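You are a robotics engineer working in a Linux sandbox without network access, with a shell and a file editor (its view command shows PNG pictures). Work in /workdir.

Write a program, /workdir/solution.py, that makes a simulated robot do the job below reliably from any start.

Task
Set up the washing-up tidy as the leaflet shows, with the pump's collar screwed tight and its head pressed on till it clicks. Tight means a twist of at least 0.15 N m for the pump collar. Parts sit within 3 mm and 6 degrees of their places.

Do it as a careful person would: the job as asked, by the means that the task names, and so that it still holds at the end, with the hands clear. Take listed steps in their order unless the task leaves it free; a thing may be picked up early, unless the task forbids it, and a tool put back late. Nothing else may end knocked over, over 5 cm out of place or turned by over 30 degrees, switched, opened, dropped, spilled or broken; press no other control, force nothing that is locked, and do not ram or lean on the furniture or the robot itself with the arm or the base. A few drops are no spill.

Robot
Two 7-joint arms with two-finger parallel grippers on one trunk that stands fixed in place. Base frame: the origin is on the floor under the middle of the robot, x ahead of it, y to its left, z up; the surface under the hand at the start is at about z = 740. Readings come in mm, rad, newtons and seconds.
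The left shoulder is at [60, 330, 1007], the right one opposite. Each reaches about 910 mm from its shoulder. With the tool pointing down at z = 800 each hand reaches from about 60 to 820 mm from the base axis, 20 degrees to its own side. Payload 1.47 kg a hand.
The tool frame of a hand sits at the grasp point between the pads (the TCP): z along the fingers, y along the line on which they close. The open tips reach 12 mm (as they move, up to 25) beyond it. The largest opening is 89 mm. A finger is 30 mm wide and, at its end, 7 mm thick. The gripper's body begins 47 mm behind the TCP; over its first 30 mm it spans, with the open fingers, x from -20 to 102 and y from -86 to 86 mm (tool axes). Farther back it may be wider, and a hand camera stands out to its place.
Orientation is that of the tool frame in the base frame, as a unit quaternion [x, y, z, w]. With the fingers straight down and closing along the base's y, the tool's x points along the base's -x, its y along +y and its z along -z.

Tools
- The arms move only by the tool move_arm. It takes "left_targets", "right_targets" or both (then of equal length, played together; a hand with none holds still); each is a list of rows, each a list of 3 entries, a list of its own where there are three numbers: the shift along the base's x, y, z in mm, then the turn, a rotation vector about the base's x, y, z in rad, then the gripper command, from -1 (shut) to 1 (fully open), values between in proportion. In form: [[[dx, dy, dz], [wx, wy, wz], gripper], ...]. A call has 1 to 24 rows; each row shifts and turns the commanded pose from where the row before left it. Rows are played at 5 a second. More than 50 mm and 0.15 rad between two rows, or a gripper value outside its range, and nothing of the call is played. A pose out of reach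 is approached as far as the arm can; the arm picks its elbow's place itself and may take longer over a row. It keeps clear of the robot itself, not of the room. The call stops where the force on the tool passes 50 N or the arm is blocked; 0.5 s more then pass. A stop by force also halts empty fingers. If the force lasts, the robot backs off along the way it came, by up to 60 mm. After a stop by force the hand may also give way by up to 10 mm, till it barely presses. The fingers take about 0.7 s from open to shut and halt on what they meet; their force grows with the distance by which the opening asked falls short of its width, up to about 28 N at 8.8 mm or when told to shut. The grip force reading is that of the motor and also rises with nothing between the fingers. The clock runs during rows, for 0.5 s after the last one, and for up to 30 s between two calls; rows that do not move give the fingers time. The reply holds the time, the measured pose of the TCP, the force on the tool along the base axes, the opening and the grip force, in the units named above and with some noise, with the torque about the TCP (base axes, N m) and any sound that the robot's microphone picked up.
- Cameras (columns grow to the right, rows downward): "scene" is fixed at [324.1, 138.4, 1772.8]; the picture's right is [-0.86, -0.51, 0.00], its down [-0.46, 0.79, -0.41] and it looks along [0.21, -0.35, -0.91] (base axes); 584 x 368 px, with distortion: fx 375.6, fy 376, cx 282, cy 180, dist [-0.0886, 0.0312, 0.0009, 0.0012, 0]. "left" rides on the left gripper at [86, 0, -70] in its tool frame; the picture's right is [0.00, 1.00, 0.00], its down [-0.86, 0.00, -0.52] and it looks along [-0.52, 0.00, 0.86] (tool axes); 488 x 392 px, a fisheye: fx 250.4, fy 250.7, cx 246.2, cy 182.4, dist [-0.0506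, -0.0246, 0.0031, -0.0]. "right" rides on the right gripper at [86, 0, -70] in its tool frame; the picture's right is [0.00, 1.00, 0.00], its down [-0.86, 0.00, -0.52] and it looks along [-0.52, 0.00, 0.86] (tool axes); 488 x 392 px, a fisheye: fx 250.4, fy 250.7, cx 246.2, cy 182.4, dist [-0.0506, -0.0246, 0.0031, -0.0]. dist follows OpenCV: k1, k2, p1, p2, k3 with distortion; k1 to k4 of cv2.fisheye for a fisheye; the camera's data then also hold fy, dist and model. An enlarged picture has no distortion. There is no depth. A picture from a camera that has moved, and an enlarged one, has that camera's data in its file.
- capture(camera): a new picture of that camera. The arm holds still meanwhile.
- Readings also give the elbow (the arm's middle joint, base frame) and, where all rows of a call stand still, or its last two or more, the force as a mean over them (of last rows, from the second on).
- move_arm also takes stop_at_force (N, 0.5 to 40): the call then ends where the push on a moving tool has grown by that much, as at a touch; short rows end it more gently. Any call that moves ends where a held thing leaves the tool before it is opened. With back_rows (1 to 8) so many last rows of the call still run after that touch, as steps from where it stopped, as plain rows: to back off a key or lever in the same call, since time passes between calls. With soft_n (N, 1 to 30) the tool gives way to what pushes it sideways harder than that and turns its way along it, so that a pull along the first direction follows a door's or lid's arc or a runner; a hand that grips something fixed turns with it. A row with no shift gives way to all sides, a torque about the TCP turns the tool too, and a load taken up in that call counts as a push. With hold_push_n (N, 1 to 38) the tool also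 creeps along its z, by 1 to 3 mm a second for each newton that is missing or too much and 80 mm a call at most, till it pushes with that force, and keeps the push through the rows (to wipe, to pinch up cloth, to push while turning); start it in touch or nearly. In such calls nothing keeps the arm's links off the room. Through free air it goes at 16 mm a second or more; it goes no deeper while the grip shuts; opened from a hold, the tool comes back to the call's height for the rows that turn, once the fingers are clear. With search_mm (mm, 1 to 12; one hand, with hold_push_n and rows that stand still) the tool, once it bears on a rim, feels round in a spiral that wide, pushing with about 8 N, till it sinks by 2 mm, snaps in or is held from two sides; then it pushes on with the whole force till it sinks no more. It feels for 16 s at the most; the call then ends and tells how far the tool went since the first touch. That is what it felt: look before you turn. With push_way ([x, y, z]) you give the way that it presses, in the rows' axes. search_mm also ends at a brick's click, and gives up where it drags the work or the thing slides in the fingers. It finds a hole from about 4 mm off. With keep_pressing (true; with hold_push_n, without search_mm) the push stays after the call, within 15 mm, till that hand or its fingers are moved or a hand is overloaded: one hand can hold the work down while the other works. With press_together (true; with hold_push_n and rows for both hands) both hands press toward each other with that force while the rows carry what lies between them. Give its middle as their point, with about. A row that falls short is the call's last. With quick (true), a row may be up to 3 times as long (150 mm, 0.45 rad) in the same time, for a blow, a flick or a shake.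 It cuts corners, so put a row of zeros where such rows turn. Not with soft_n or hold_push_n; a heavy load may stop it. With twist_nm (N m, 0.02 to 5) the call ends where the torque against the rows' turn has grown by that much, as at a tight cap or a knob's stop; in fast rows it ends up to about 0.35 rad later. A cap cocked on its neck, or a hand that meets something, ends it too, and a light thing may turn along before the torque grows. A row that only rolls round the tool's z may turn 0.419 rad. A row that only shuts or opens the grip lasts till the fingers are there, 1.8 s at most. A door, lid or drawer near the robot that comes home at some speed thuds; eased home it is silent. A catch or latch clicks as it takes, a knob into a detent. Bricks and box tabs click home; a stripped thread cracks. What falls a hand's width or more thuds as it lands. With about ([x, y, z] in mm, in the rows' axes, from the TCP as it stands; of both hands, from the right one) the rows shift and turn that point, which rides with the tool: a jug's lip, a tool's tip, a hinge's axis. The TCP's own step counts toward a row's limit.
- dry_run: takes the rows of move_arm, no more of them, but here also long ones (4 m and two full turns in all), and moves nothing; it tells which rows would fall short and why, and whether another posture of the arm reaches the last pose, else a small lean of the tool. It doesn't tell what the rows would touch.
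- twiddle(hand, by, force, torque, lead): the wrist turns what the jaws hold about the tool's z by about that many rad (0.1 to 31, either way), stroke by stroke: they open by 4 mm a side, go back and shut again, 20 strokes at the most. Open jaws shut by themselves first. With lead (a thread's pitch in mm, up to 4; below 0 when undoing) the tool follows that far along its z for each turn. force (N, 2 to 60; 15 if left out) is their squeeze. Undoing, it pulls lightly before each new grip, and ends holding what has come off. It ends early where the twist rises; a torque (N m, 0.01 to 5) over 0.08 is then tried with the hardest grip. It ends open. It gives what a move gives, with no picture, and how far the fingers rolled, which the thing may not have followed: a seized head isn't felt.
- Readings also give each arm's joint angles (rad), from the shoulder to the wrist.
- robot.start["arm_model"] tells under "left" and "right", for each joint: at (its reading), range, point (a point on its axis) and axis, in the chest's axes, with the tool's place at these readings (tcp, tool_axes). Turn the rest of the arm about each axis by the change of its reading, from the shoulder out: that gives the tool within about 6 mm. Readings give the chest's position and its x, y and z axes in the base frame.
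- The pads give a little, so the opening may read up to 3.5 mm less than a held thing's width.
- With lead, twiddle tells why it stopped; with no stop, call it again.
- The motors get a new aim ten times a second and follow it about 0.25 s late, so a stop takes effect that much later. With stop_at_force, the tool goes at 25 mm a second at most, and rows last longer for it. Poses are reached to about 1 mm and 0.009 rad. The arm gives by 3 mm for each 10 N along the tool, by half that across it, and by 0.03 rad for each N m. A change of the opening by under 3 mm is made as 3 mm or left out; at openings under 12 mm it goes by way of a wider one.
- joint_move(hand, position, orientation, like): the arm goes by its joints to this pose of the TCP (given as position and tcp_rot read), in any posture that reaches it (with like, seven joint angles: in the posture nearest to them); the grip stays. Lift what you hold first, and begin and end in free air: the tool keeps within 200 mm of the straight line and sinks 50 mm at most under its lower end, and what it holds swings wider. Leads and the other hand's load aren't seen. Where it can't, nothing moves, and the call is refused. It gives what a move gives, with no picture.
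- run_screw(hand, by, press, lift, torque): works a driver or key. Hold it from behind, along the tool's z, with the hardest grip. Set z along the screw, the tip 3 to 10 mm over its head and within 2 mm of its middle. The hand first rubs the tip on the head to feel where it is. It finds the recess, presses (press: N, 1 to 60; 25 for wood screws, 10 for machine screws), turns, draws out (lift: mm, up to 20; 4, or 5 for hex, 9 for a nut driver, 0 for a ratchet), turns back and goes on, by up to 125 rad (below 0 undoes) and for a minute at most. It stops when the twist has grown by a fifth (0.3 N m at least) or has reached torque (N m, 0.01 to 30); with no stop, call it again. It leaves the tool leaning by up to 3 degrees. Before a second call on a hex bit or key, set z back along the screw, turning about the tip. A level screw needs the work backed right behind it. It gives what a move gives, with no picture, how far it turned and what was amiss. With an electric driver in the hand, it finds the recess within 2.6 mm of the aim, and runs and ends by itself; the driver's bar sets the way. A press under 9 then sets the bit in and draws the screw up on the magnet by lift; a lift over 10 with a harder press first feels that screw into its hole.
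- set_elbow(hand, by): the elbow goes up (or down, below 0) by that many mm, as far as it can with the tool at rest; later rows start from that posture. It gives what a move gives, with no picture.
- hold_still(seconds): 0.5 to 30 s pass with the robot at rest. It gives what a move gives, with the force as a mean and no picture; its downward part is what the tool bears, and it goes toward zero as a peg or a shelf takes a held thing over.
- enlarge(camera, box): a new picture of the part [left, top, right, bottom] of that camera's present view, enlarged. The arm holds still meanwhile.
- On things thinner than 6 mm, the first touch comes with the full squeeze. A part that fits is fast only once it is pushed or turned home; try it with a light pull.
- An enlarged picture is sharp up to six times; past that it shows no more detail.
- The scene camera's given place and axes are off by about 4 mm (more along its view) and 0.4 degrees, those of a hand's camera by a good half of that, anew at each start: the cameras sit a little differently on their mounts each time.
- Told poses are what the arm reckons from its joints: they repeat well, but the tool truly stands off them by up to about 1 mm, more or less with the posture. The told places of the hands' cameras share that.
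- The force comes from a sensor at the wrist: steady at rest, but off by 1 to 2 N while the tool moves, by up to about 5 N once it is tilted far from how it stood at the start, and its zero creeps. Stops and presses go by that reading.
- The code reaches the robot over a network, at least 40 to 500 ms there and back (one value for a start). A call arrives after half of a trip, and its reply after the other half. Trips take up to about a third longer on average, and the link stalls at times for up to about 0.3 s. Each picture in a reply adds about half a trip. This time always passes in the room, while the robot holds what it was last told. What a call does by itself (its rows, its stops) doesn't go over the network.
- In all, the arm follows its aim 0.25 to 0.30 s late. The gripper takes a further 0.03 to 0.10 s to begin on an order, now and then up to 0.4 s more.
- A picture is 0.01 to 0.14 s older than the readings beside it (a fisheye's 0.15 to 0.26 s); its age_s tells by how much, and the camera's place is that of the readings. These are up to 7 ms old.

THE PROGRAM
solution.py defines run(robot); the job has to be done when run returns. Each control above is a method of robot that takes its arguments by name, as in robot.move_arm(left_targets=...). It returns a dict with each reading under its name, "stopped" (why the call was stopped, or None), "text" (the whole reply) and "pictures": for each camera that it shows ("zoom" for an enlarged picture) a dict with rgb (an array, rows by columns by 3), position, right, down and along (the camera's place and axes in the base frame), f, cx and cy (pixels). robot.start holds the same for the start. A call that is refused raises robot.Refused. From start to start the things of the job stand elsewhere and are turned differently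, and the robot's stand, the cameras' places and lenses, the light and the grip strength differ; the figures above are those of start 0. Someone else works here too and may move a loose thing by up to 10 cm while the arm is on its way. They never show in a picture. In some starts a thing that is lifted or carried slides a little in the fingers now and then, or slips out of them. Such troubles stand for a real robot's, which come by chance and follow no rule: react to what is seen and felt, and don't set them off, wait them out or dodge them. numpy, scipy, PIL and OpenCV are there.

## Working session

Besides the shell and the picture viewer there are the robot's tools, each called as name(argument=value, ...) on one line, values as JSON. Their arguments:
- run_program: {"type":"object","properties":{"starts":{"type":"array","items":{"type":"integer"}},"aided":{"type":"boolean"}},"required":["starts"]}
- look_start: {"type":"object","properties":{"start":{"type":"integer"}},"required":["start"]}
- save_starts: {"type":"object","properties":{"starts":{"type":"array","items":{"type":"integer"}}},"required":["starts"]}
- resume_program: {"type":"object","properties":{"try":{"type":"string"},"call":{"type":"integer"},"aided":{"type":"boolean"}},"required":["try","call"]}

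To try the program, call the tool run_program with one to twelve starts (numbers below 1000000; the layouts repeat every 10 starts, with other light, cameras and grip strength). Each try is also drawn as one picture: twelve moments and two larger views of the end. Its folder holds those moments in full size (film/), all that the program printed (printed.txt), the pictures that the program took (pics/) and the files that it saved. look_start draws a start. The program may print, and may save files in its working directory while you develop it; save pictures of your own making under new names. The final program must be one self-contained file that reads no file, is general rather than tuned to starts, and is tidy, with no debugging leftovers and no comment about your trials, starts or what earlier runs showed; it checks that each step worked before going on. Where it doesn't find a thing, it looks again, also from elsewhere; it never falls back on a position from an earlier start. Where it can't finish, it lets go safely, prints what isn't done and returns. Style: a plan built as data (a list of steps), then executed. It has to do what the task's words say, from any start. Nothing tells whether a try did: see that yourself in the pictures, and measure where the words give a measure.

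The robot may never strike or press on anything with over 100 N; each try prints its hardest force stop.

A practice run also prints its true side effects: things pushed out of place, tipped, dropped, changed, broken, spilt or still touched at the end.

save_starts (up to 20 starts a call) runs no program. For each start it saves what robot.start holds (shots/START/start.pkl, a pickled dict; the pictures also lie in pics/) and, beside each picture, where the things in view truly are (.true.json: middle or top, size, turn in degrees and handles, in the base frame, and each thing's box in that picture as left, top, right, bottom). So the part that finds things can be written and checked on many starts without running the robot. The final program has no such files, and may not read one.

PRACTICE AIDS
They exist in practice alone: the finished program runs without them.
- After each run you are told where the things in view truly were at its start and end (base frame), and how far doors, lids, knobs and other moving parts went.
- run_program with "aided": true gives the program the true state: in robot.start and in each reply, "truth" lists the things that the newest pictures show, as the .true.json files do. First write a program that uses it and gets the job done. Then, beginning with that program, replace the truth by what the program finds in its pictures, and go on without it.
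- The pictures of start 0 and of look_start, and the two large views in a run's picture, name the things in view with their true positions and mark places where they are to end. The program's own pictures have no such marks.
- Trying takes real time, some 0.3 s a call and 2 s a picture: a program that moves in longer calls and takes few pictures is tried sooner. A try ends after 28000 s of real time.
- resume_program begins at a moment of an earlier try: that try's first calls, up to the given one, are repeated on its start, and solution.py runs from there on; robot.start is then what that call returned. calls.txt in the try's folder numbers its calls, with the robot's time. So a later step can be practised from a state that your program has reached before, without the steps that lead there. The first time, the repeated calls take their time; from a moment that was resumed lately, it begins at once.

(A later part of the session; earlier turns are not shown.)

```bash
cd /workdir && cmp solution.py old/final_d.py && echo same && python -m py_compile solution.py && wc -l solution.py && ls runs | tail -12 && ls runs/070_start432
```

```text
same
2340 solution.py
069_start325
069_start326
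070_start430
070_start431
070_start432
070_start433
070_start434
070_start435
070_start436
070_start437
070_start438
070_start439
calls.txt
film
film.png
pics
printed.txt
solution.py
```

View /workdir/runs/070_start432/film.png

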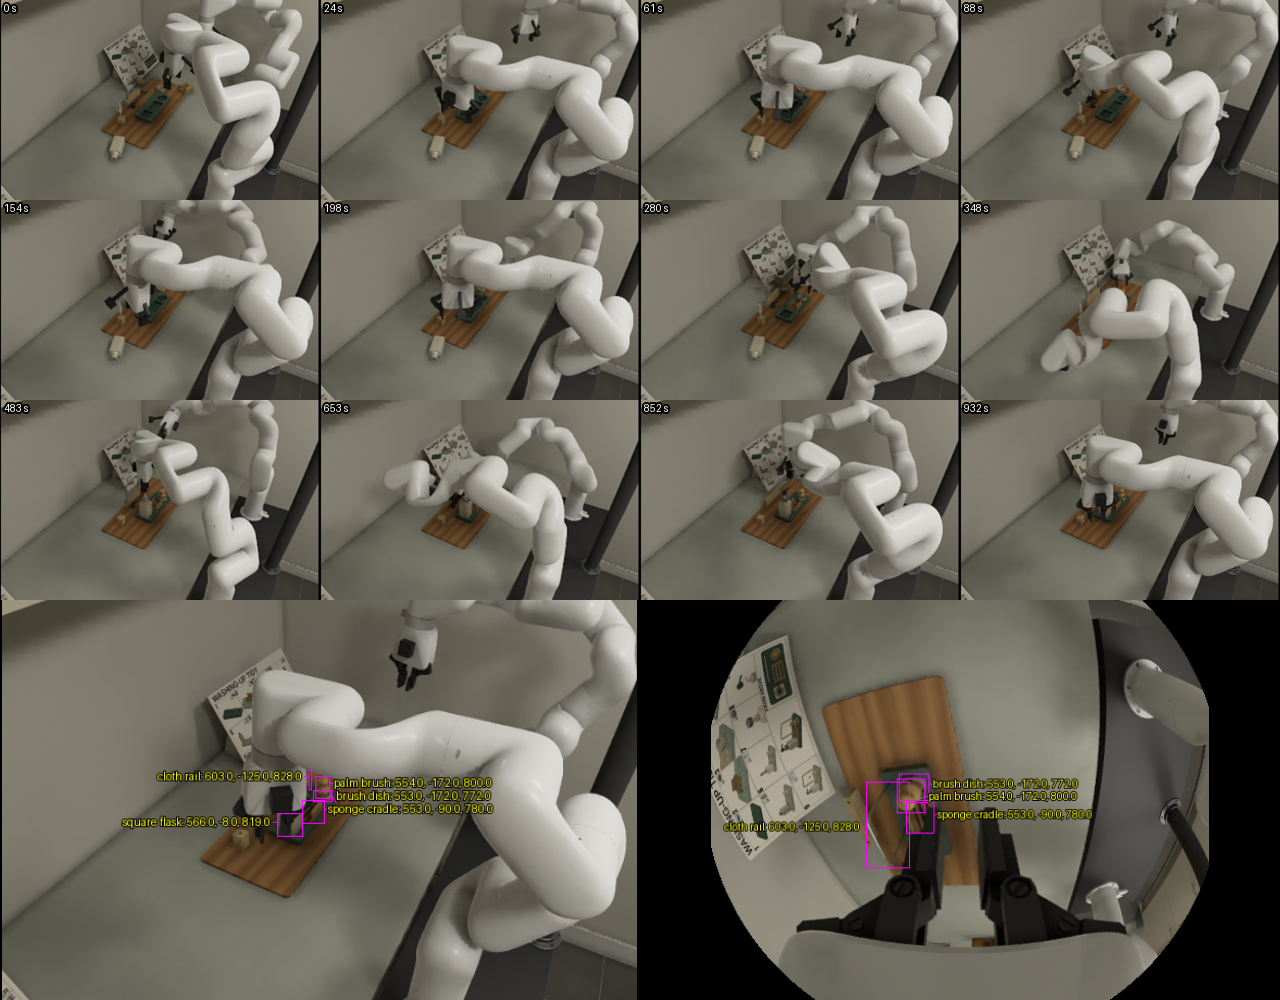

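```bash
cd /workdir && for s in 431 432 434 437 438; do echo "== $s"; tail -30 runs/070_start$s/printed.txt; done; grep -n -i -E "open\(|pickle|np\.load|imwrite|imread|truth|start[0-9]|debug" solution.py | head
```

```text
== 431
screw the collar on tight: the pump collar is not where it was
stand the cloth rail in its holes: the cloth rail slipped out of the fingers
The washing-up tidy is set up.
== 432
press the pump head on till it clicks: the fingers missed the pump head
The washing-up tidy is set up.
== 434
stand the cloth rail in its holes: the cloth rail is not where it was
set the cloth rail upright: the cloth rail has come off
The washing-up tidy is set up.
== 437
stand the brush in its dish: the palm brush slipped out of the fingers
The washing-up tidy is set up.
== 438
screw the collar on tight: the pump collar is not where it was
The washing-up tidy is set up.
```

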